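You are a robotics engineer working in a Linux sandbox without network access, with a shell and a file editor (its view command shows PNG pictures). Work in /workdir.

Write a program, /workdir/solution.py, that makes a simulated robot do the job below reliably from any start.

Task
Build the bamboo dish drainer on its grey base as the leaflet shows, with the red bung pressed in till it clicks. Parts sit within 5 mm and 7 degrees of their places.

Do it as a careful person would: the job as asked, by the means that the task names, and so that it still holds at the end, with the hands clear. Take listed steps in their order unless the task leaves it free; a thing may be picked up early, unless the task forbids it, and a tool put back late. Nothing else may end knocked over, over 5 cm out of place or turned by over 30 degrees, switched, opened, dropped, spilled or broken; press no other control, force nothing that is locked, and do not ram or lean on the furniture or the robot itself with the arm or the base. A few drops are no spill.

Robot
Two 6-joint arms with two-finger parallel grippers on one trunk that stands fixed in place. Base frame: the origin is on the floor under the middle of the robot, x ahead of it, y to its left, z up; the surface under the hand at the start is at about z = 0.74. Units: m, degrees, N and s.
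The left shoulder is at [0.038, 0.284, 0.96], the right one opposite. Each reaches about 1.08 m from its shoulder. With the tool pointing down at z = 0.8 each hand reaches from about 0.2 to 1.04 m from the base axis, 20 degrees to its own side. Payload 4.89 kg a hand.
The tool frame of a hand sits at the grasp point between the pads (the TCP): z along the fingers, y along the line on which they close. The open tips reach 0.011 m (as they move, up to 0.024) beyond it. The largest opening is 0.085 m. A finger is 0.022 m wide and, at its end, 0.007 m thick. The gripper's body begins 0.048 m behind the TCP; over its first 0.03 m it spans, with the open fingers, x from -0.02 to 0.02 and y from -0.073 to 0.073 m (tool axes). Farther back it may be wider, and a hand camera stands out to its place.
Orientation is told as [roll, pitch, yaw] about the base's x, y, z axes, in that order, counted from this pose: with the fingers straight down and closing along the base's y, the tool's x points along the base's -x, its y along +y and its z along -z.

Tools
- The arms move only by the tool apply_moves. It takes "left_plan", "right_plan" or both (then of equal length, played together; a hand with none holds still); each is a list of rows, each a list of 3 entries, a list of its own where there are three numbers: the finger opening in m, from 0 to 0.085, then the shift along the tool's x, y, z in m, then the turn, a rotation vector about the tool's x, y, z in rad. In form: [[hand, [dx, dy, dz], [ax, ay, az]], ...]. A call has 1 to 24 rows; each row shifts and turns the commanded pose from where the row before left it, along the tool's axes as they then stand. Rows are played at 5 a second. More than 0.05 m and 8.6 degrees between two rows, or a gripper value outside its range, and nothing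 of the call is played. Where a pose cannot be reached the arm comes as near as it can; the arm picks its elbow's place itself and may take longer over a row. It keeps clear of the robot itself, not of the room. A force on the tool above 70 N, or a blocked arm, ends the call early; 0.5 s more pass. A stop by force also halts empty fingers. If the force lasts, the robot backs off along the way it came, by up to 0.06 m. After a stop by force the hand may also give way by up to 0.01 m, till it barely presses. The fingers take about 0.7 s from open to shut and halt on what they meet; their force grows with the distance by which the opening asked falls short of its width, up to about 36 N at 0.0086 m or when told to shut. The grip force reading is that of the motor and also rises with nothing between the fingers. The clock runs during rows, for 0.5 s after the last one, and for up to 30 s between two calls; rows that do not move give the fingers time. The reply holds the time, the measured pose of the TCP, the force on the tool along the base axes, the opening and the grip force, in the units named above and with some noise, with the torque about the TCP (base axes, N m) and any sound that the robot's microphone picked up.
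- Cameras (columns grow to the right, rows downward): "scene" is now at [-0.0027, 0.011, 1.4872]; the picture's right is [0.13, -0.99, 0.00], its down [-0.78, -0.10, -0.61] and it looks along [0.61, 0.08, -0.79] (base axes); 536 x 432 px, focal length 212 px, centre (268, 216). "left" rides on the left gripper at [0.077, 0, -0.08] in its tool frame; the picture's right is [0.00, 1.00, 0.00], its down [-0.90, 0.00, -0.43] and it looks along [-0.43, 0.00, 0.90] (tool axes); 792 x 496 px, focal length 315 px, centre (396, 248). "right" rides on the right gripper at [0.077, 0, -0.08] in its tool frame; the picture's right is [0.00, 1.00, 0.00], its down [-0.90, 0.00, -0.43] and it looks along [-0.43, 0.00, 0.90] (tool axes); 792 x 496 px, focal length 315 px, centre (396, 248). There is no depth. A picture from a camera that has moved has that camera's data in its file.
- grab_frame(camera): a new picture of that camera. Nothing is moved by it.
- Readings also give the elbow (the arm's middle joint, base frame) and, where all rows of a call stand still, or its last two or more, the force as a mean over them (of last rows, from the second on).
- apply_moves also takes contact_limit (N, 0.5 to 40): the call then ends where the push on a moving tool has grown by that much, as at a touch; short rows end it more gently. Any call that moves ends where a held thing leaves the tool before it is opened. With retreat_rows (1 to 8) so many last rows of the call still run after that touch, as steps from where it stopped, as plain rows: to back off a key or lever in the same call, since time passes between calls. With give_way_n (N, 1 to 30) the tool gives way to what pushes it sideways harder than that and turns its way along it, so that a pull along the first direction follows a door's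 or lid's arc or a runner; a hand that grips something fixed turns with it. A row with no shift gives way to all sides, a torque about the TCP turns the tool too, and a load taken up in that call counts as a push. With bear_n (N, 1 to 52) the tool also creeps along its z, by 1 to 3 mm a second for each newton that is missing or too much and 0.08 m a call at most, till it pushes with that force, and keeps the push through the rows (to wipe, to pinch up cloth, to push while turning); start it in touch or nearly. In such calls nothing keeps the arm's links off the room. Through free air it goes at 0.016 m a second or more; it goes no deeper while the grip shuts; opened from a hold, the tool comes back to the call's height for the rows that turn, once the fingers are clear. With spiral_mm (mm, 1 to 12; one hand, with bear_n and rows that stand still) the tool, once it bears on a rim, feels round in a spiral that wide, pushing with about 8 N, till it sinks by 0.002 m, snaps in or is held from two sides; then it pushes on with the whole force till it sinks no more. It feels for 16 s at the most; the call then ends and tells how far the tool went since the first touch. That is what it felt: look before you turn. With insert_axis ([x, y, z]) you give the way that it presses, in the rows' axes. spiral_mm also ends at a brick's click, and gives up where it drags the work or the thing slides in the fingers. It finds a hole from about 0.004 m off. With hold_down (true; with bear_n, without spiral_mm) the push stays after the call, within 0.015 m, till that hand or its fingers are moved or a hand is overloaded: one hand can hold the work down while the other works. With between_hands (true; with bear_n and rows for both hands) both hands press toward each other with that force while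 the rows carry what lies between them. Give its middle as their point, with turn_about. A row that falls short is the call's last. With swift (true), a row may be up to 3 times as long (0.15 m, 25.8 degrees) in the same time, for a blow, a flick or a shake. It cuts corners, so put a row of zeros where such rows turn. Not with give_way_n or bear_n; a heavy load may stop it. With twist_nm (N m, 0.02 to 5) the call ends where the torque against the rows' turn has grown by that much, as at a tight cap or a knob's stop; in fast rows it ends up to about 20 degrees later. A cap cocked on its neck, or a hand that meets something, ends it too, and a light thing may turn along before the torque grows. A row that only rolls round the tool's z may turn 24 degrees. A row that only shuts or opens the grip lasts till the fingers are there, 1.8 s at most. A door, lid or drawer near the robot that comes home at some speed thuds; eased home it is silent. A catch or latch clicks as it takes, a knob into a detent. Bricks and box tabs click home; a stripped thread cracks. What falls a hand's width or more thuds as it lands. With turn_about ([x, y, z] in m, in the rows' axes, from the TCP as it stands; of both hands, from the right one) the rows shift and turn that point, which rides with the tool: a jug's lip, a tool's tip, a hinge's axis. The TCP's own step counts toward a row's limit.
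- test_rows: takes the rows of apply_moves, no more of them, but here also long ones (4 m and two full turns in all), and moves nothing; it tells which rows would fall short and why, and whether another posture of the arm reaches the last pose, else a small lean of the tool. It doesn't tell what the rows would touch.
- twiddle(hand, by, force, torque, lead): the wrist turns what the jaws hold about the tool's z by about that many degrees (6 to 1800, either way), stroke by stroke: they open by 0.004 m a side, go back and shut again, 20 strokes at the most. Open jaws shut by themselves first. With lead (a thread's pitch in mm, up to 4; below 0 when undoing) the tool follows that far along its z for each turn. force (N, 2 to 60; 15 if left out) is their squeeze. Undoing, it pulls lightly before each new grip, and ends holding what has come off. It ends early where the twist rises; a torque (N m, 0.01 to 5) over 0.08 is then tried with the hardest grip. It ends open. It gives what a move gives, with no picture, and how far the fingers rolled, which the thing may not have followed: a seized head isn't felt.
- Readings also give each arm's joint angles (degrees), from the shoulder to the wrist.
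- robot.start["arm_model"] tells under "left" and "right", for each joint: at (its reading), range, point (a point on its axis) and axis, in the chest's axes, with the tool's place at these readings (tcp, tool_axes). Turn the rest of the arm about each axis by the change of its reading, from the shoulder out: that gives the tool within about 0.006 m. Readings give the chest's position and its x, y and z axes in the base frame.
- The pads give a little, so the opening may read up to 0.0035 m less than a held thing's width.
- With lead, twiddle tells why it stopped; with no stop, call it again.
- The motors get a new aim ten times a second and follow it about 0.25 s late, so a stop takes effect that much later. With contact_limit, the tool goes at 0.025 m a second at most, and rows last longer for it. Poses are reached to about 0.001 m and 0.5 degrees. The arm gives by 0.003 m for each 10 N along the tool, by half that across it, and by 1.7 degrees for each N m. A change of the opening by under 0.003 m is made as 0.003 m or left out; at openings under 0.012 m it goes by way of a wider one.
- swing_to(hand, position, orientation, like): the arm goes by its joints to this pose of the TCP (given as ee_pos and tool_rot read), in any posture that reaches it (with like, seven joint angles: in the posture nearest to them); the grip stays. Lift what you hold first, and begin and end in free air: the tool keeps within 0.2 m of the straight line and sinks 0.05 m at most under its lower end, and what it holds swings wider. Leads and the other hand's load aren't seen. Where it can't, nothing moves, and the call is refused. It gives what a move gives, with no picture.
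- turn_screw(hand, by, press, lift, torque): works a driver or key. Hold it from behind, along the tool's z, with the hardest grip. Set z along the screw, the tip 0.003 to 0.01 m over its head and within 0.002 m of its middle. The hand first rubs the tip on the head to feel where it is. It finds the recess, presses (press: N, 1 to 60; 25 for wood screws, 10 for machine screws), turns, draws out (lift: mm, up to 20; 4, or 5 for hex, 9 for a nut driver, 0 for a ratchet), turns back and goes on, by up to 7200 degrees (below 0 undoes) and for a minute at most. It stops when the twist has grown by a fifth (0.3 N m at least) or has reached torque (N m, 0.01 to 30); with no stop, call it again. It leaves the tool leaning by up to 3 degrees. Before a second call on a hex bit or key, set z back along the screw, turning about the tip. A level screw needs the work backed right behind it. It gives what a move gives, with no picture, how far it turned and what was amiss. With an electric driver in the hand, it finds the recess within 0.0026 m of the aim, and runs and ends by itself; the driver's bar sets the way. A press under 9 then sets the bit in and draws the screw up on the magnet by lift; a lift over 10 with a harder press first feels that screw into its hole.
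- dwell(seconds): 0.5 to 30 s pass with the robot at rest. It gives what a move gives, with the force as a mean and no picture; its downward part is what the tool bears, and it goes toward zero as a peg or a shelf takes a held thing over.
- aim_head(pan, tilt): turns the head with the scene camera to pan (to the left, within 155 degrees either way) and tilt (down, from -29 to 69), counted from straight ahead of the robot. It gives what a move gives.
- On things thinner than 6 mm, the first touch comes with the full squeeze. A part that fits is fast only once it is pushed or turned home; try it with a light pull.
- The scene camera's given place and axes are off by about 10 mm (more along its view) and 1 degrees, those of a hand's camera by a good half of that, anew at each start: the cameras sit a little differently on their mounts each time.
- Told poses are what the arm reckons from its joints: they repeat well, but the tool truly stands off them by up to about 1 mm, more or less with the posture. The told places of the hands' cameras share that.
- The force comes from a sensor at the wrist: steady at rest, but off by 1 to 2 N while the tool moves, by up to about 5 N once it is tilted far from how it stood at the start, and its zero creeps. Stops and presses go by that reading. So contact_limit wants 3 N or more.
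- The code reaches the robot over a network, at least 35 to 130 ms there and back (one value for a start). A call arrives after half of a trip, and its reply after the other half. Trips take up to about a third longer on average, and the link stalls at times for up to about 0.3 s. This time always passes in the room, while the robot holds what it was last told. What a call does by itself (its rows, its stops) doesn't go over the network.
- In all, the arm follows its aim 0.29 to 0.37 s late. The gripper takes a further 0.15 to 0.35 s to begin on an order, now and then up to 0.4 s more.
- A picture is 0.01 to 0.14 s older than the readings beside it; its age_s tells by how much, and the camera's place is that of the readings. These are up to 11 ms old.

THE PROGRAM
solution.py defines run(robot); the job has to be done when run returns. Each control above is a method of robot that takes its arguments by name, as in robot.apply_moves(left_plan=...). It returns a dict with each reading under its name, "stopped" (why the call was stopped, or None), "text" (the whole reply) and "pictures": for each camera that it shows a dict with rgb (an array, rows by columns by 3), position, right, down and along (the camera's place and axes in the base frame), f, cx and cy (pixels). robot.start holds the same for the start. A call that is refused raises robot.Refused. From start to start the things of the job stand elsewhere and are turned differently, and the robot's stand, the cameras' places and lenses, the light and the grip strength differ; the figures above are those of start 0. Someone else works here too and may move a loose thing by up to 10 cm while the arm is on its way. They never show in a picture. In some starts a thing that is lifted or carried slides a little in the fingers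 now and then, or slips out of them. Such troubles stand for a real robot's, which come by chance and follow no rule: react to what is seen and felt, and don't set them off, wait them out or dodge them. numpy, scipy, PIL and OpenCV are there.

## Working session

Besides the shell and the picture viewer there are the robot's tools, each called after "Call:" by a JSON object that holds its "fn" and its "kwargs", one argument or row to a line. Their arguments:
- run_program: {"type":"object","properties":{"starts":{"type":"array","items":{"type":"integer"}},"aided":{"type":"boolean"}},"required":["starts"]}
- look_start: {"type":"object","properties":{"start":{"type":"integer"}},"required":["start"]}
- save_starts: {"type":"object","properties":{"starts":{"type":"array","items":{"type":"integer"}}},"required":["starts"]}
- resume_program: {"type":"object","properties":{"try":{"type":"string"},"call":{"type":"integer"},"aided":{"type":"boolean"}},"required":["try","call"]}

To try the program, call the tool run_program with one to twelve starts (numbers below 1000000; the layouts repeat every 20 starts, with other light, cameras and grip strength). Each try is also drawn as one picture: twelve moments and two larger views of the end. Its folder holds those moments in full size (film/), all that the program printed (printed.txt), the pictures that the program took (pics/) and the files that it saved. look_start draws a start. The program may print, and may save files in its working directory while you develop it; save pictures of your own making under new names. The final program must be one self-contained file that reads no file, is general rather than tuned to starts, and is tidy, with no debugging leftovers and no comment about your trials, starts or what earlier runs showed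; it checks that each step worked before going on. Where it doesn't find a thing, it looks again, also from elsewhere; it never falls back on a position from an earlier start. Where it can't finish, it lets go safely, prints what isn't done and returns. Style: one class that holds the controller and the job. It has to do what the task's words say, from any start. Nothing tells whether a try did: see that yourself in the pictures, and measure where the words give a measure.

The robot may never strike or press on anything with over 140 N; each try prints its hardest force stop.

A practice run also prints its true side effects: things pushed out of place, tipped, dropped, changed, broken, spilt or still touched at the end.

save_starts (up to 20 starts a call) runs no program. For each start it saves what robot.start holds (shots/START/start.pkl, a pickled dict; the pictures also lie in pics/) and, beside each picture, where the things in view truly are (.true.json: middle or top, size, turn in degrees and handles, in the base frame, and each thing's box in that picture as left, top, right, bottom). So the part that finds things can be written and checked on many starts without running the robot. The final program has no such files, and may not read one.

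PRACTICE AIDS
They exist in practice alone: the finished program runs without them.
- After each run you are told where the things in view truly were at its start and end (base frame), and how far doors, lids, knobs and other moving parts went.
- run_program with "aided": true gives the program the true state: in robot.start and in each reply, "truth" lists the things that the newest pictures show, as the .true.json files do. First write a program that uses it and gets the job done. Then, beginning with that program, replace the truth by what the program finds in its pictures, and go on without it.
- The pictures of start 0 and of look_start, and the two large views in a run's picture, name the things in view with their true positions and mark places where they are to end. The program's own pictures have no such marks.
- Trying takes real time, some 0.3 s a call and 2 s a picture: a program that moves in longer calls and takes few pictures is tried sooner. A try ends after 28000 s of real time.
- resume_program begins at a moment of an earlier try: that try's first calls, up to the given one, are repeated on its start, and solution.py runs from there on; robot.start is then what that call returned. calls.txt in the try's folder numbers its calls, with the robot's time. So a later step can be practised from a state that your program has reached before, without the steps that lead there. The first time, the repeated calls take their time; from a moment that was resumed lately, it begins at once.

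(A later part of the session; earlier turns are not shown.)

View /workdir/v/sheet_scene.png

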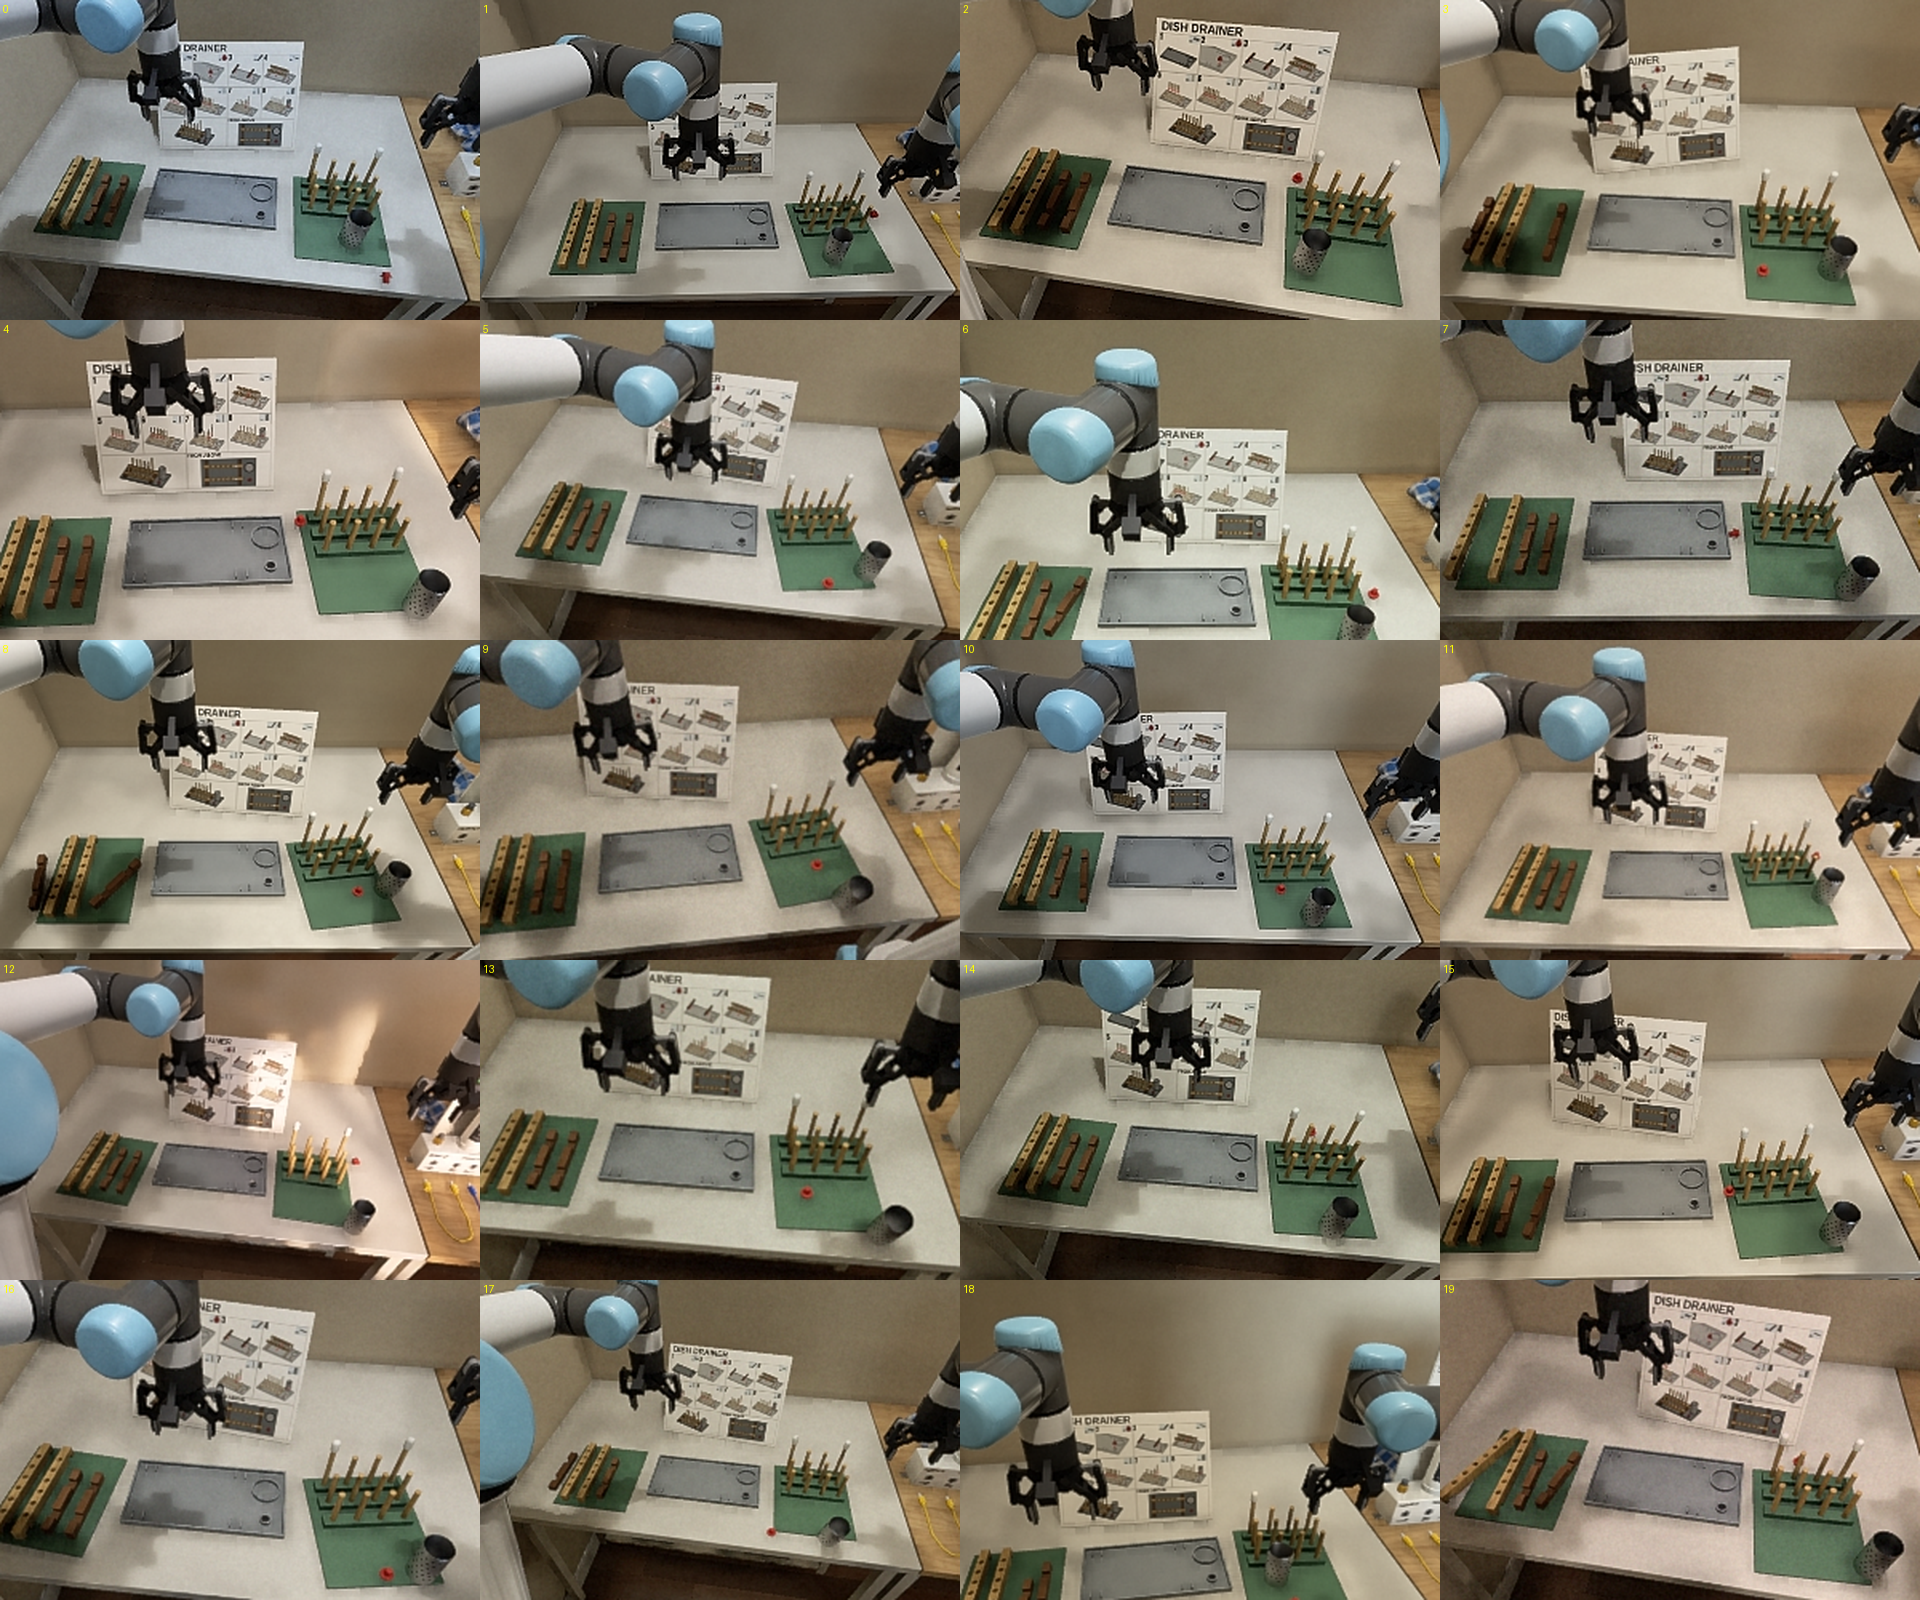

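View /workdir/v/sheet_left.png

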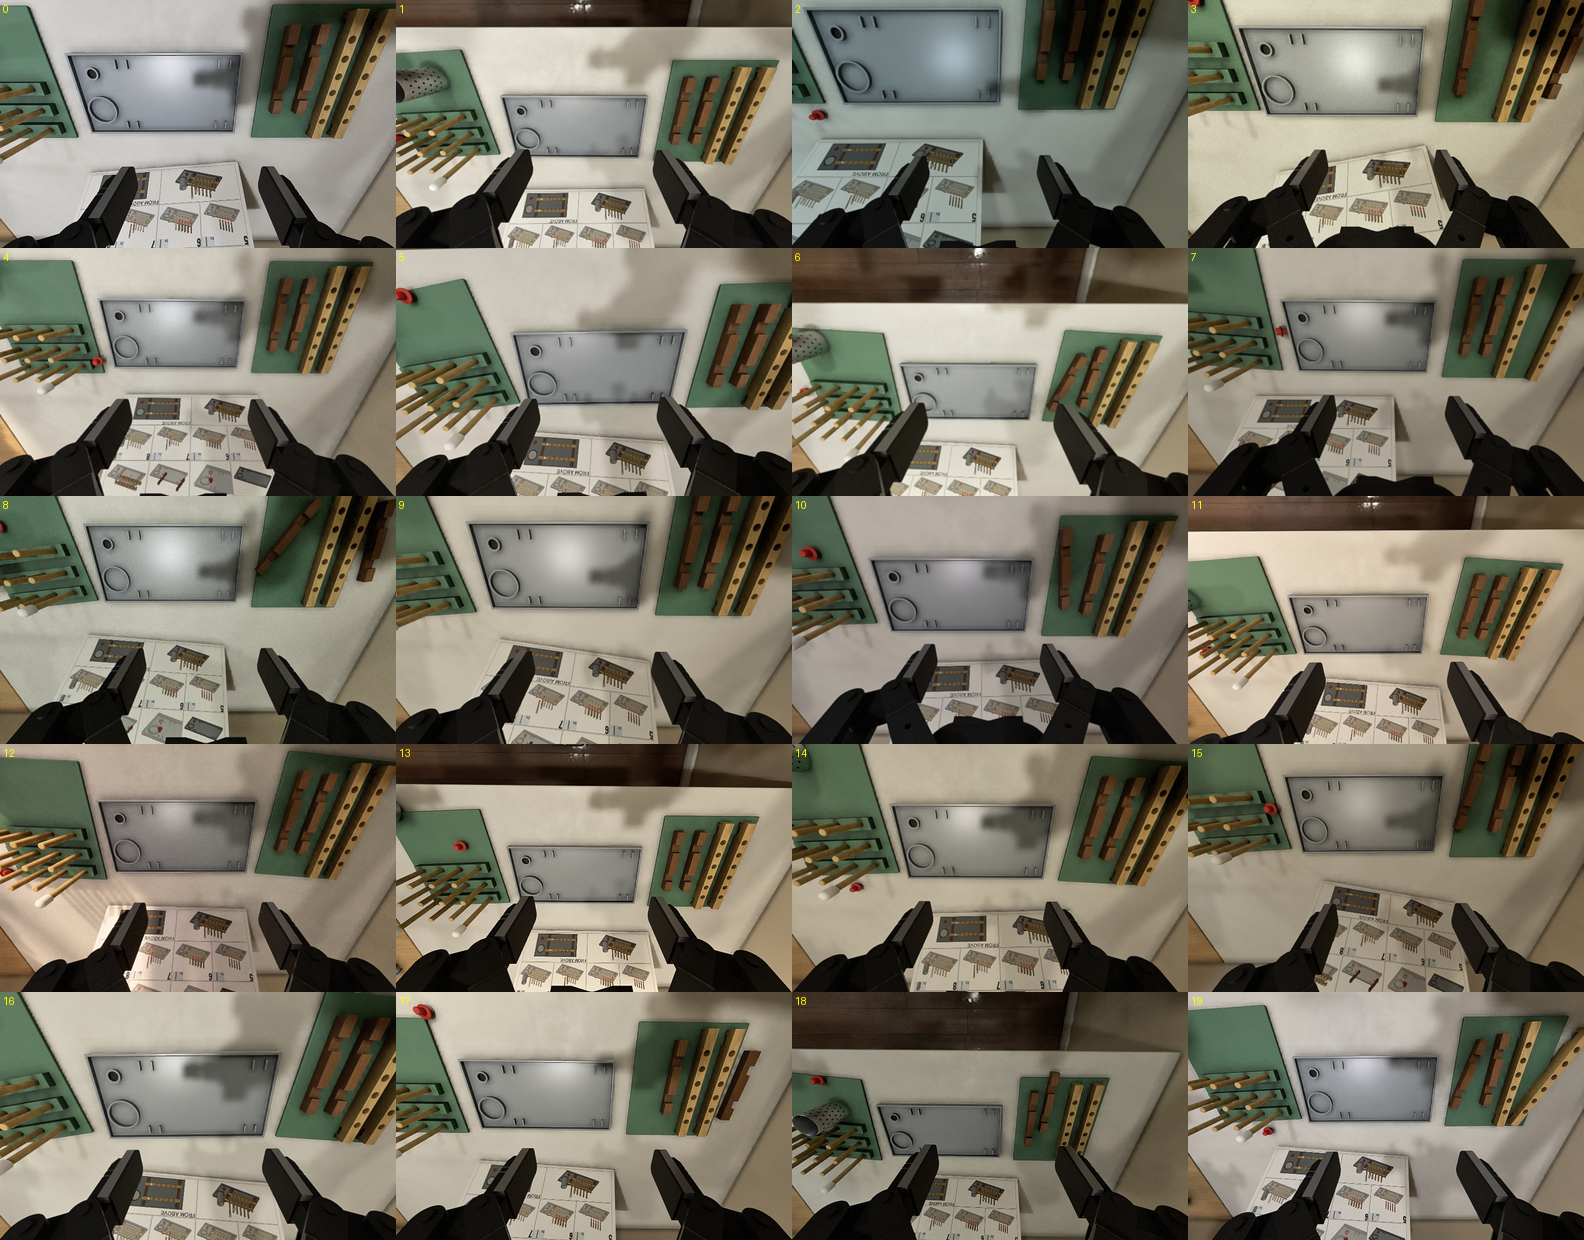

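View /workdir/v/sheet_right.png

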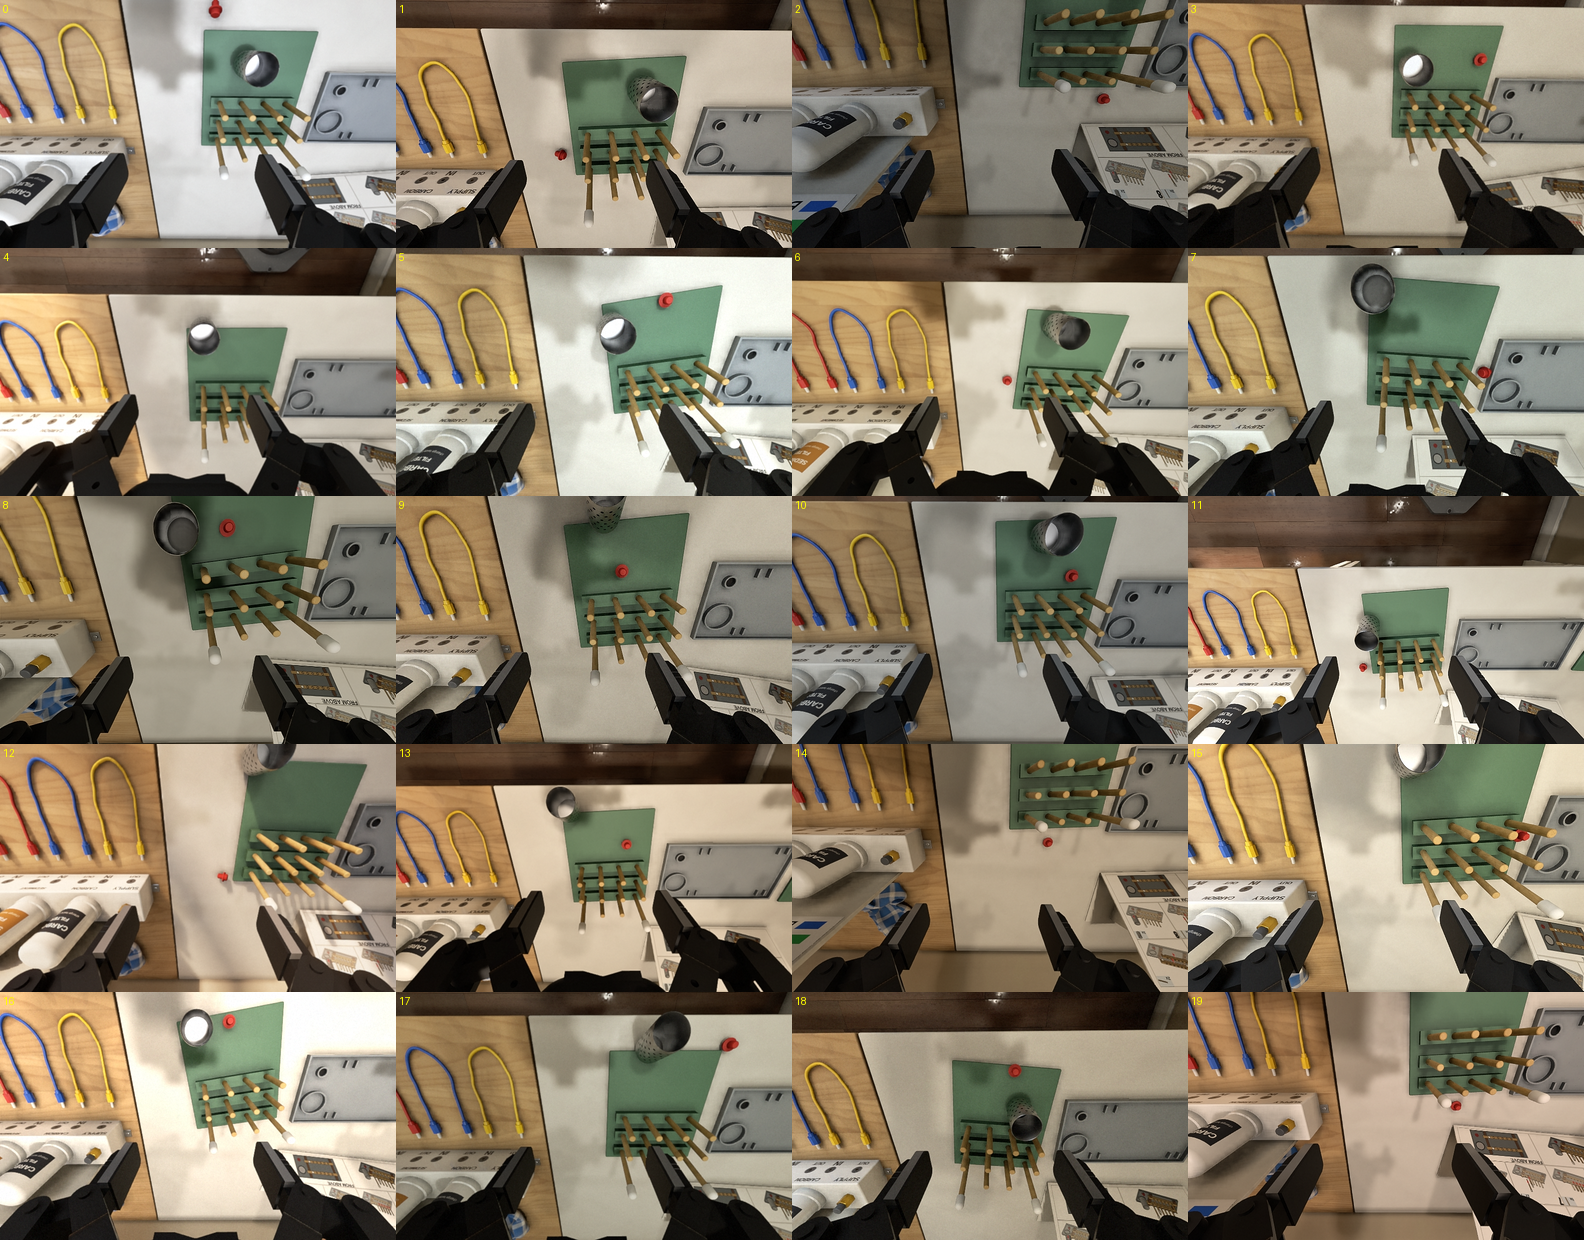

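```bash
cd /workdir; cat > tools/cams.py <<'E'
import pickle, json, numpy as np
from scipy.spatial.transform import Rotation as Ro
np.set_printoptions(precision=4,suppress=True,linewidth=200)
R0=np.diag([-1.,1,-1])
for s in range(20):
    d=pickle.load(open(f'shots/{s}/start.pkl','rb'))
    for h in ('left','right'):
        R=Ro.from_euler('xyz',d[h+'_tool_rot'],degrees=True).as_matrix()@R0
        p=d['pictures'][h]
        print(s,h,R.T@(p['position']-d[h+'_ee_pos']),R.T@p['along'],R.T@p['right'],p['f'],p['cx'],p['cy'],p['rgb'].shape)
for s in range(20):
    t={}
    for c in ('scene','left','right'):
        for x in json.load(open(f'shots/{s}/pics/000_{c}.true.json'))['things']:
            t[(x['name'],tuple(x['centre']))]=x
    print(s,set(k[0] for k in t))
    for k,x in t.items():
        if ('foot' in k[0] or 'rail' in k[0]) and (x['tilt']!=0 or x['centre'][2] not in (.76,.761)): print('    ',x)
E
python3 tools/cams.py
```

```text
0 left [ 0.0775  0.0003 -0.0813] [-0.4325 -0.0006  0.9016] [0.0001 1.     0.0008] 315.4 396.0 248.0 (496, 792, 3)
0 right [ 0.077  -0.0001 -0.0796] [-0.4316 -0.0018  0.902 ] [-0.0008  1.      0.0016] 315.4 396.0 248.0 (496, 792, 3)
1 left [ 0.0769  0.0003 -0.0809] [-0.4296 -0.0002  0.903 ] [-0.0003  1.      0.0001] 315.4 396.0 248.0 (496, 792, 3)
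1 right [ 0.0769  0.0001 -0.0799] [-0.4302 -0.0007  0.9028] [-0.0002  1.      0.0007] 315.4 396.0 248.0 (496, 792, 3)
2 left [ 0.0771 -0.0003 -0.081 ] [-0.4305  0.002   0.9025] [ 0.0016  1.     -0.0016] 315.4 396.0 248.0 (496, 792, 3)
2 right [ 0.0768 -0.0002 -0.0799] [-0.43    0.0015  0.9029] [ 0.0017  1.     -0.0009] 315.4 396.0 248.0 (496, 792, 3)
3 left [ 0.0763  0.     -0.0815] [-0.4292 -0.0011  0.9032] [0.0002 1.     0.0013] 315.4 396.0 248.0 (496, 792, 3)
3 right [ 0.0769  0.0001 -0.0797] [-0.4288 -0.0003  0.9035] [0.0004 1.     0.0005] 315.4 396.0 248.0 (496, 792, 3)
4 left [ 0.077   0.0005 -0.0813] [-0.4308 -0.0009  0.9025] [-0.0003  1.      0.0009] 315.4 396.0 248.0 (496, 792, 3)
4 right [ 0.0771 -0.0006 -0.0796] [-0.4307  0.0005  0.9025] [ 0.0007  1.     -0.0001] 315.4 396.0 248.0 (496, 792, 3)
5 left [ 0.0769  0.     -0.081 ] [-0.4307  0.0019  0.9025] [ 0.0005  1.     -0.0019] 315.4 396.0 248.0 (496, 792, 3)
5 right [ 0.0771 -0.0003 -0.0798] [-0.4318  0.0024  0.902 ] [ 0.0004  1.     -0.0025] 315.4 396.0 248.0 (496, 792, 3)
6 left [ 0.0775  0.0001 -0.0809] [-0.4313 -0.0005  0.9022] [-0.0005  1.      0.0002] 315.4 396.0 248.0 (496, 792, 3)
6 right [ 0.0771  0.     -0.0797] [-0.4308 -0.0001  0.9025] [-0.0003  1.     -0.0001] 315.4 396.0 248.0 (496, 792, 3)
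7 left [ 0.0767 -0.0005 -0.0813] [-0.4309 -0.0008  0.9024] [-0.0009  1.      0.0005] 315.4 396.0 248.0 (496, 792, 3)
7 right [ 0.0769  0.0001 -0.0797] [-0.4319 -0.0006  0.902 ] [-0.0008  1.      0.0003] 315.4 396.0 248.0 (496, 792, 3)
8 left [ 0.0766  0.     -0.0814] [-0.4294 -0.0004  0.9031] [0.0011 1.     0.0009] 315.4 396.0 248.0 (496, 792, 3)
8 right [ 0.0768  0.0002 -0.0799] [-0.4298 -0.0003  0.903 ] [0.0005 1.     0.0005] 315.4 396.0 248.0 (496, 792, 3)
9 left [ 0.0771  0.0004 -0.0812] [-0.4304  0.0004  0.9027] [0.0016 1.     0.0003] 315.4 396.0 248.0 (496, 792, 3)
9 right [ 0.0769 -0.0002 -0.0799] [-0.4302  0.0019  0.9027] [ 0.0026  1.     -0.0008] 315.4 396.0 248.0 (496, 792, 3)
10 left [ 0.0714  0.0003 -0.0701] [-0.431   0.0018  0.9024] [ 0.0002  1.     -0.002 ] 315.4 396.0 248.0 (496, 792, 3)
10 right [ 0.0772 -0.     -0.0798] [-0.4305  0.0023  0.9026] [ 0.0012  1.     -0.0019] 315.4 396.0 248.0 (496, 792, 3)
11 left [ 0.0765 -0.0003 -0.0808] [-0.43   -0.0017  0.9028] [0.0002 1.     0.0019] 315.4 396.0 248.0 (496, 792, 3)
11 right [ 0.077   0.     -0.0795] [-0.4289 -0.0007  0.9033] [0.0004 1.     0.0009] 315.4 396.0 248.0 (496, 792, 3)
12 left [ 0.0771  0.0003 -0.081 ] [-0.4307 -0.0009  0.9025] [-0.0015  1.      0.0002] 315.4 396.0 248.0 (496, 792, 3)
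12 right [ 0.0771  0.     -0.0798] [-0.4302  0.0001  0.9027] [-0.0012  1.     -0.0007] 315.4 396.0 248.0 (496, 792, 3)
13 left [ 0.077   0.0003 -0.0809] [-0.4311  0.0012  0.9023] [ 0.      1.     -0.0014] 315.4 396.0 248.0 (496, 792, 3)
13 right [ 0.0768  0.     -0.0794] [-0.4306  0.0006  0.9025] [-0.0009  1.     -0.0011] 315.4 396.0 248.0 (496, 792, 3)
14 left [ 0.077   0.0001 -0.0809] [-0.429  -0.0026  0.9032] [-0.0019  1.      0.0019] 315.4 396.0 248.0 (496, 792, 3)
14 right [ 0.0773 -0.0002 -0.0795] [-0.4301 -0.0017  0.9027] [-0.0013  1.      0.0013] 315.4 396.0 248.0 (496, 792, 3)
15 left [ 0.0766 -0.0006 -0.0815] [-0.4309 -0.0001  0.9023] [0.0006 1.     0.0004] 315.4 396.0 248.0 (496, 792, 3)
15 right [ 0.0767 -0.0002 -0.0798] [-0.4298  0.0003  0.903 ] [0.0018 1.     0.0005] 315.4 396.0 248.0 (496, 792, 3)
16 left [ 0.0769  0.0001 -0.0813] [-0.4311  0.0014  0.9023] [-0.0002  1.     -0.0016] 315.4 396.0 248.0 (496, 792, 3)
16 right [ 0.077   0.0004 -0.0799] [-0.4307  0.0009  0.9025] [-0.0004  1.     -0.0011] 315.4 396.0 248.0 (496, 792, 3)
17 left [ 0.0775  0.0004 -0.0811] [-0.4307  0.0001  0.9025] [0.0003 1.     0.0001] 315.4 396.0 248.0 (496, 792, 3)
17 right [ 0.077   0.0002 -0.0795] [-0.4304 -0.0001  0.9026] [0.0003 1.     0.0004] 315.4 396.0 248.0 (496, 792, 3)
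18 left [ 0.077   0.0004 -0.081 ] [-0.43    0.0018  0.9029] [ 0.0013  1.     -0.0014] 315.4 396.0 248.0 (496, 792, 3)
18 right [ 0.0772  0.0002 -0.0796] [-0.4293  0.0015  0.9032] [ 0.0001  1.     -0.0015] 315.4 396.0 248.0 (496, 792, 3)
19 left [ 0.0771 -0.0005 -0.0812] [-0.4296 -0.0002  0.903 ] [0.0017 1.     0.0009] 315.4 396.0 248.0 (496, 792, 3)
19 right [ 0.0769 -0.     -0.0796] [-0.43   -0.0003  0.9029] [0.0022 1.     0.0014] 315.4 396.0 248.0 (496, 792, 3)
0 {'notched drainer foot', 'drilled drainer rail', 'tall glass post', 'plate peg'}
1 {'notched drainer foot', 'drilled drainer rail', 'tall glass post', 'plate peg'}
2 {'notched drainer foot', 'drilled drainer rail', 'tall glass post', 'plate peg'}
3 {'notched drainer foot', 'drilled drainer rail', 'tall glass post', 'plate peg'}
4 {'notched drainer foot', 'drilled drainer rail', 'tall glass post', 'plate peg'}
5 {'notched drainer foot', 'drilled drainer rail', 'tall glass post', 'plate peg'}
6 {'notched drainer foot', 'drilled drainer rail', 'tall glass post', 'plate peg'}
7 {'notched drainer foot', 'drilled drainer rail', 'tall glass post', 'plate peg'}
     {'name': 'drilled drainer rail', 'centre': [0.562, 0.472, 0.753], 'size': [0.25, 0.02, 0.026], 'yaw': -1.0, 'tilt': 0, 'foot_top_z': [0.74, 0.766]}
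8 {'notched drainer foot', 'drilled drainer rail', 'tall glass post', 'plate peg'}
     {'name': 'notched drainer foot', 'centre': [0.481, 0.486, 0.752], 'size': [0.018, 0.168, 0.024], 'yaw': 100.0, 'tilt': 0, 'foot_top_z': [0.74, 0.764]}
9 {'notched drainer foot', 'drilled drainer rail', 'tall glass post', 'plate peg'}
10 {'notched drainer foot', 'drilled drainer rail', 'tall glass post', 'plate peg'}
11 {'notched drainer foot', 'drilled drainer rail', 'tall glass post', 'plate peg'}
12 {'notched drainer foot', 'drilled drainer rail', 'tall glass post', 'plate peg'}
13 {'notched drainer foot', 'drilled drainer rail', 'tall glass post', 'plate peg'}
14 {'notched drainer foot', 'drilled drainer rail', 'tall glass post', 'plate peg'}
15 {'notched drainer foot', 'drilled drainer rail', 'tall glass post', 'plate peg'}
16 {'notched drainer foot', 'drilled drainer rail', 'tall glass post', 'plate peg'}
17 {'notched drainer foot', 'drilled drainer rail', 'tall glass post', 'plate peg'}
     {'name': 'notched drainer foot', 'centre': [0.699, 0.582, 0.749], 'size': [0.018, 0.168, 0.024], 'yaw': 88.0, 'tilt': 90, 'foot_top_z': [0.74, 0.758]}
18 {'notched drainer foot', 'drilled drainer rail', 'tall glass post', 'plate peg'}
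19 {'notched drainer foot', 'drilled drainer rail', 'tall glass post', 'plate peg'}
```

```bash
cd /workdir; cat > tools/base.py <<'E'
import time, pickle
import numpy as np
from scipy.spatial.transform import Rotation as Ro
np.set_printoptions(precision=4,suppress=True,linewidth=200)
R0=np.diag([-1.,1,-1])
def rpy(r=0,p=0,y=0): return Ro.from_euler('xyz',[r,p,y],degrees=True).as_matrix()@R0
class X:
    def __init__(s,robot):
        s.r=robot; s.st=robot.start; s.g={h:min(.085,s.st[h+'_finger_gap']) for h in ('left','right')}; s.n=0
    def pose(s,h): return np.array(s.st[h+'_ee_pos']), rpy(*s.st[h+'_tool_rot'])
    def rows(s,h,p,R,g,step=.045,ast=8.0,nmin=1):
        p0,Ra=s.pose(h); p=np.array(p,float)
        rv=Ro.from_matrix(Ra.T@R).as_rotvec()
        n=int(max(nmin,np.ceil(np.linalg.norm(p-p0)/step),np.ceil(np.degrees(np.linalg.norm(rv))/ast)))
        out=[]
        for i in range(n):
            Ri=Ra@Ro.from_rotvec(rv*i/n).as_matrix()
            out.append([g,(Ri.T@(p-p0)/n).tolist(),(rv/n).tolist()])
        return out
    def go(s,h,p,R=None,g=None,hold=0,step=.045,**kw):
        if R is None: R=s.pose(h)[1]
        if g is None: g=s.g[h]
        s.g[h]=g
        rows=s.rows(h,p,R,g,step)+[[g,[0,0,0],[0,0,0]]]*hold
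        for i in range(0,len(rows),24):
            t=time.time()
            s.st=s.r.apply_moves(**{h+'_plan':rows[i:i+24]},**kw)
            q,Rq=s.pose(h)
            print('go',h,np.array(p),'err',(q-p)*1000,np.degrees(Ro.from_matrix(Rq@R.T).as_rotvec()),'F',s.st[h+'_force'],'gap',s.st[h+'_finger_gap'],s.st[h+'_grip_force'],s.st['stopped'],list(s.st['pictures']),'t',s.st['time_s'],round(time.time()-t,2))
            if s.st['stopped']: break
        return s.st
    def pic(s,c,name):
        t=time.time()
        r=s.r.grab_frame(camera=c)
        p=dict(r['pictures'][c]); p['st']={k:v for k,v in s.st.items() if k!='pictures'}; p['reply']={k:v for k,v in r.items() if k!='pictures'}
        pickle.dump(p,open(name+'.pkl','wb'))
        print('pic',name,p['position'],p['age_s'],round(time.time()-t,2))
        return r
E
cat tools/base.py > solution.py; cat >> solution.py <<'E'
def run(robot):
    x=X(robot)
    x.go('left',[.68,.09,1.0],rpy(0,-40,0))
    print(x.st['text'])
    r=x.pic('left','leaf0'); print(r['text']); print(r.keys())
    for i,(y,z) in enumerate([(.2,1.02),(.0,1.02),(0.0,.93),(.2,.93)]):
        x.go('left',[.79,y,z-.04],rpy(0,-42,0))
        x.pic('left',f'leaf{i+1}')
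    x.go('left',[.65,.1,.95],rpy(0,0,0))
    x.go('left',[.62,.1,.87],rpy(0,20,0)); x.pic('left','tray0')
    x.go('left',[.58,.0,.82],rpy(0,20,0)); x.pic('left','tray1')
    x.go('left',[.58,.2,.82],rpy(0,20,0)); x.pic('left','tray2')
    x.go('left',[.58,.2,.9],rpy(0,0,0))
    x.go('left',[.58,.44,.87],rpy(0,20,0)); x.pic('left','wood0')
    x.go('left',[.58,.28,.84],rpy(0,0,90)); x.pic('left','wood1')
    x.go('left',[.58,.4,1.0],rpy(0,0,0))
    x.go('right',[.44,-.25,.95],rpy(0,0,0)); x.pic('right','bung0')
    x.go('right',[.40,-.31,.82],rpy(0,0,0)); x.pic('right','bung1')
    x.go('right',[.40,-.31,1.0],rpy(0,0,0))
    x.go('right',[.64,-.23,.96],rpy(0,20,0)); x.pic('right','pegs')
    x.pic('scene','scene')
E
```

```text
(no output)
```

Call:
{"fn": "run_program", "kwargs": {
  "starts": [0],
  "aided": true
}}

```text
start 0: the program ran to its end; ended at 32 s after 31 calls; force stops 0; side effects: none; picture: runs/003_start0/film.png
truly, at the start (base frame, m): notched drainer foot middle [0.58, 0.417, 0.76], turned -90.0 degrees; drilled drainer rail middle [0.6, 0.521, 0.761], turned 0.0 degrees; notched drainer foot middle [0.58, 0.365, 0.76], turned -90.0 degrees; drilled drainer rail middle [0.6, 0.469, 0.761], turned 0.0 degrees; plate peg middle [0.705, -0.202, 0.799], turned -90.0 degrees; plate peg middle [0.705, -0.252, 0.799], turned -90.0 degrees; plate peg middle [0.657, -0.152, 0.799], turned -90.0 degrees; plate peg middle [0.657, -0.202, 0.799], turned -90.0 degrees; plate peg middle [0.657, -0.252, 0.799], turned -90.0 degrees; tall glass post middle [0.705, -0.152, 0.823], turned -90.0 degrees; plate peg middle [0.657, -0.302, 0.799], turned -90.0 degrees; plate peg middle [0.609, -0.152, 0.799], turned -90.0 degrees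; plate peg middle [0.609, -0.202, 0.799], turned -90.0 degrees; plate peg middle [0.609, -0.252, 0.799], turned -90.0 degrees; plate peg middle [0.609, -0.302, 0.799], turned -90.0 degrees; tall glass post middle [0.705, -0.302, 0.823], turned -90.0 degrees
truly, at the end (base frame, m): notched drainer foot middle [0.58, 0.417, 0.76], turned -90.0 degrees; drilled drainer rail middle [0.6, 0.521, 0.761], turned 0.0 degrees; notched drainer foot middle [0.58, 0.365, 0.76], turned -90.0 degrees; drilled drainer rail middle [0.6, 0.469, 0.761], turned 0.0 degrees; plate peg middle [0.705, -0.202, 0.799], turned -90.0 degrees; plate peg middle [0.705, -0.252, 0.799], turned -90.0 degrees; plate peg middle [0.657, -0.152, 0.799], turned -90.0 degrees; plate peg middle [0.657, -0.202, 0.799], turned -90.0 degrees; plate peg middle [0.657, -0.252, 0.799], turned -90.0 degrees; tall glass post middle [0.705, -0.152, 0.823], turned -90.0 degrees; plate peg middle [0.657, -0.302, 0.799], turned -90.0 degrees; plate peg middle [0.609, -0.152, 0.799], turned -90.0 degrees; plate peg middle [0.609, -0.202, 0.799], turned -90.0 degrees; plate peg middle [0.609, -0.252, 0.799], turned -90.0 degrees; plate peg middle [0.609, -0.302, 0.799], turned -90.0 degrees; tall glass post middle [0.705, -0.302, 0.823], turned -90.0 degrees
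2 0.1 None [] t 3.4 1.74
pic leaf1 [0.6798 0.2001 0.9894] 0.042 1.13
go left [0.79 0.   0.98] err [-0.5 -0.1 -0.6] [ 0.2968 -0.1008 -0.0321] F [-0.9, -0.5, 1.7] gap 0.0852 0.0 None [] t 5.1 1.99
pic leaf2 [0.6782 0.0001 0.9888] 0.043 1.52
go left [0.79 0.   0.89] err [0.3 0.  1. ] [-0.3712 -0.1003 -0.2349] F [-1.1, -0.9, 1.8] gap 0.0852 0.0 None [] t 6.3 1.39
pic leaf3 [0.6795 0.0005 0.9   ] 0.022 1.12
go left [0.79 0.2  0.89] err [-0.7  0.   0.1] [-0.0738 -0.2001  0.133 ] F [-0.5, -1.1, 1.1] gap 0.0852 0.1 None [] t 8.0 2.05
pic leaf4 [0.6781 0.1999 0.8987] 0.046 1.13
go left [0.65 0.1  0.95] err [ 0.  -1.5  0.1] [0.1995 0.3003 0.1995] F [0.1, -0.2, -0.2] gap 0.0852 0.0 None [] t 10.1 2.51
go left [0.62 0.1  0.87] err [0.2 0.7 0.9] [-0.0939 -0.1001  0.1341] F [0.1, 0.4, -0.2] gap 0.0852 0.1 None [] t 11.4 1.54
pic tray0 [0.5748 0.1011 0.9733] 0.018 1.52
go left [0.58 0.   0.82] err [-0.6 -0.3 -1.1] [ 0.2824  0.199  -0.5031] F [0.0, 0.7, -0.2] gap 0.0852 0.0 None [] t 12.7 1.57
pic tray1 [ 0.5344 -0.0001  0.9221] 0.044 1.18
go left [0.58 0.2  0.82] err [-0.8  1.1 -1. ] [-0.2819 -0.      0.1026] F [0.4, 0.6, -0.5] gap 0.0852 0.1 None [] t 14.4 2.56
pic tray2 [0.5341 0.2021 0.922 ] 0.045 1.19
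go left [0.58 0.2  0.9 ] err [ 0.  -0.8 -0.1] [-0.0999 -0.1001  0.0999] F [-0.2, -0.1, -0.3] gap 0.0852 0.1 None [] t 15.8 1.62
go left [0.58 0.44 0.87] err [-1.1  0.7  0.8] [-0.1881 -0.2     0.0681] F [0.4, -0.1, -0.2] gap 0.0852 0.1 None [] t 17.6 2.35
pic wood0 [0.5333 0.4412 0.9735] 0.034 1.44
go left [0.58 0.28 0.84] err [ 0.4  0.  -0.7] [0.3999 0.1003 0.1003] F [-0.1, 0.3, 0.1] gap 0.0852 0.1 None [] t 20.8 3.5
pic wood1 [0.5802 0.2025 0.9202] 0.03 1.18
go left [0.58 0.4  1.  ] err [ 0.7  0.5 -0.1] [ 0.2    -0.0005 -0.3   ] F [0.0, -0.3, -0.4] gap 0.0852 0.1 None [] t 23.9 3.8
go right [ 0.44 -0.25  0.95] err [-0.2 -0.2 -0.4] [-0.1    -0.1    -0.0001] F [0.5, 0.4, 0.7] gap 0.0852 0.0 None [] t 25.6 2.56
pic bung0 [ 0.3624 -0.25    1.0294] 0.029 1.29
go right [ 0.4  -0.31  0.82] err [-0.2  0.8  0.4] [0.1    0.0001 0.1   ] F [1.2, 0.7, 1.1] gap 0.0852 0.1 None [] t 27.1 2.31
pic bung1 [ 0.3232 -0.3097  0.9002] 0.04 1.26
go right [ 0.4  -0.31  1.  ] err [-0.5  0.2  0. ] [ 0.0001 -0.1     0.1   ] F [0.8, 0.4, 0.0] gap 0.0852 0.1 None [] t 28.7 1.82
go right [ 0.64 -0.23  0.96] err [ 0.1 -2.2  0. ] [-0.0943 -0.0997 -0.3659] F [0.8, 0.2, -0.1] gap 0.0852 0.0 None [] t 31.3 3.13
pic pegs [ 0.5948 -0.2317  1.0613] 0.036 1.44
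pic scene [-0.0027  0.011   1.4872] 0.026 0.76
```

```bash
cd /workdir; ls runs/003_start0 runs/003_start0/pics; head -c 3000 runs/003_start0/printed.txt; cat runs/003_start0/calls.txt | head -8 | cut -c1-300
cat > tools/pk2png.py <<'E'
import sys,pickle,cv2,numpy as np
d=sys.argv[1]; names=sys.argv[3:]; 
ims=[pickle.load(open(f'{d}/{n}.pkl','rb'))['rgb'][::-1,::-1,::-1] for n in names]
while len(ims)%2 and len(ims)>1: ims.append(ims[0]*0)
S=ims[0] if len(ims)==1 else np.vstack([np.hstack(ims[i:i+2]) for i in range(0,len(ims),2)])
if len(ims)==1: S=cv2.resize(S,None,fx=2,fy=2,interpolation=cv2.INTER_CUBIC)
cv2.imwrite(sys.argv[2],S)
E
python3 tools/pk2png.py runs/003_start0 v/a.png leaf0; python3 tools/pk2png.py runs/003_start0 v/b.png leaf1 leaf2 leaf4 leaf3;  python3 tools/pk2png.py runs/003_start0 v/c.png tray0 tray1 tray2 wood0 wood1 bung0 bung1 pegs
```

```text
runs/003_start0:
bung0.pkl
bung1.pkl
calls.txt
film
film.png
leaf0.pkl
leaf1.pkl
leaf2.pkl
leaf3.pkl
leaf4.pkl
pegs.pkl
pics
printed.txt
scene.pkl
solution.py
tray0.pkl
tray1.pkl
tray2.pkl
wood0.pkl
wood1.pkl

runs/003_start0/pics:
000_left.json
000_left.png
000_right.json
000_right.png
000_scene.json
000_scene.png
002_left.json
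002_left.png
004_left.json
004_left.png
007_left.json
007_left.png
009_left.json
009_left.png
011_left.json
011_left.png
015_left.json
015_left.png
017_left.json
017_left.png
019_left.json
019_left.png
023_left.json
023_left.png
025_left.json
025_left.png
029_right.json
029_right.png
031_right.json
031_right.png
035_right.json
035_right.png
036_scene.json
036_scene.png
go left [0.68 0.09 1.  ] err [-0.1 -0.1  0. ] [-0.0003  0.2     0.2   ] F [-1.1, -0.9, 1.3] gap 0.0852 0.0 None [] t 1.9 2.2
time_s: 1.9
left_ee_pos: [0.6799, 0.0899, 1.0]
left_tool_rot: [0.0, -39.8, 0.2]
left_force: [-1.1, -0.9, 1.3]
left_wrist_torque: [0.08, 0.0, 0.03]
left_finger_gap: 0.0852
left_grip_force: 0.0
left_joint angles: [21.8, 21.8, 0.0, 104.1, 163.5, 103.9, 17.3]
left_elbow: [0.2039, 0.355, 1.3548]
right_ee_pos: [0.5616, -0.3563, 1.04]
right_tool_rot: [0.0, 0.0, 0.1]
right_force: [0.3, -0.5, -0.1]
right_wrist_torque: [0.07, 0.06, 0.0]
right_finger_gap: 0.0852
right_grip_force: 0.1
right_joint angles: [-8.1, 1.3, 0.0, 104.0, 105.2, 90.0, -8.2]
right_elbow: [0.0701, -0.414, 1.385]
left joints allow a turn about the tool's z of: [190.0, -150.0]
chest position: [-0.0003, -0.0001, 0.9602]
chest axes: [[1.0, 0.0, 0.0001], [0.0, 1.0, 0.0], [-0.0001, 0.0, 1.0]]
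head pan, tilt: [7.5, 52.3]
pic leaf0 [0.5693 0.0895 1.0135] 0.04 1.17
taken
dict_keys(['stopped', 'text', 'taken', 'truth', 'pictures'])
go left [0.79 0.2  0.98] err [ 0.8 -0.4  0.3] [ 0.074  -0.1002 -0.233 ] F [-1.2, -1.7, 1.4] gap 0.0852 0.1 None [] t 3.4 1.74
pic leaf1 [0.6798 0.2001 0.9894] 0.042 1.13
go left [0.79 0.   0.98] err [-0.5 -0.1 -0.6] [ 0.2968 -0.1008 -0.0321] F [-0.9, -0.5, 1.7] gap 0.0852 0.0 None [] t 5.1 1.99
pic leaf2 [0.6782 0.0001 0.9888] 0.043 1.52
go left [0.79 0.   0.89] err [0.3 0.  1. ] [-0.3712 -0.1003 -0.2349] F [-1.1, -0.9, 1.8] gap 0.0852 0.0 None [] t 6.3 1.39
pic leaf3 [0.6795 0.0005 0.9   ] 0.022 1.12
go left [0.79 0.2  0.89] err [-0.7  0.   0.1] [-0.0738 -0.2001  0.133 ] F [-0.5, -1.1, 1.1] gap 0.0852 0.1 None [] t 8.0 2.05
pic leaf4 [0.6781 0.1999 0.8987] 0.046 1.13
go left [0.65 0.1  0.95] err [ 0.  -1.5  0.1] [0.1995 0.3003 0.1995] F [0.1, -0.2, -0.2] gap 0.0852 0.0 None [] t 10.1 2.51
go left [0.62 0.1  0.87] err [0.2 0.7 0.9] [-0.0939 -0.1001  0.1341] F [0.1, 0.4, -0.2] gap 0.0852 0.1 None [] t 11.4 1.54
pic tray0 [0.5748 0.1011 0.9733] 0.018 1.52
go left [0.58 0.   0.82] err [-0.6 -0.3 -1.1] [ 0.2824  0.199  -0.5031] F [0.0, 0.7, -0.2] gap 0.0852 0.0 None [] t 12.7 1.57
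pic tray1 [ 0.5344 -0.0001  0.9221] 0.044 1.18
go left [0.58 0.2  0.82] err [-0.8  1.1 -1. ] [-0.2819 -0.      0.1026] F [0.4, 0.6, -0.5] gap 0.0852 0.1 None [] t 14.4 2.56
pic tray2 [0.5341 0.2021 0.922 ] 0.045 1.19
go left [0.58 0.2  0.9 ] err [ 0.  -0.8 -0.1] [-0.0999 -0.1001  0.0999] F [-0.2, -0.1, -0.3] gap 0.0852 0.1 None [] t 15.8 1.62
go left [0.58 0.44 0.87] err [-1.1  0.7  0.8] [-0.1881 -0.2     0.0681] F [0.4, -0.1, -0.2] gap 0.0852 0.1 None [] t 17.6 2.35
pic wood0 [0.5333 0.4412 0.9735] 0.034 1.44
go left [0.58 0.28 0.84] err [ 0.4  0.  -0.7] [0.3999 0.1003 0.1003] F [-0.1, 0.3, 0.1] gap 0.0852 0.1 None [] t 20.8 3.5
pic wood1 [0.5802 0.2025 0.9202] 0.03 1.18
go left [0.58 0.4  1.  ] err [ 0.7  0.5 -0.1] [ 0.2    -0.0005 -0.3   ] F [0.0, -0.3, -0.4] gap 0.0852 0.1 None [] t 23.9 3.8
go right [ 0.44 -0.25  0.95] err [-0.2 -0.2 -0.4] [-0.1    -0.1    -0.0001] F [01 1.9 s apply_moves
2 1.9 s grab_frame
3 3.4 s apply_moves
4 3.5 s grab_frame
5 5.1 s apply_moves
6 5.2 s grab_frame
7 6.3 s apply_moves
8 6.4 s grab_frame
```

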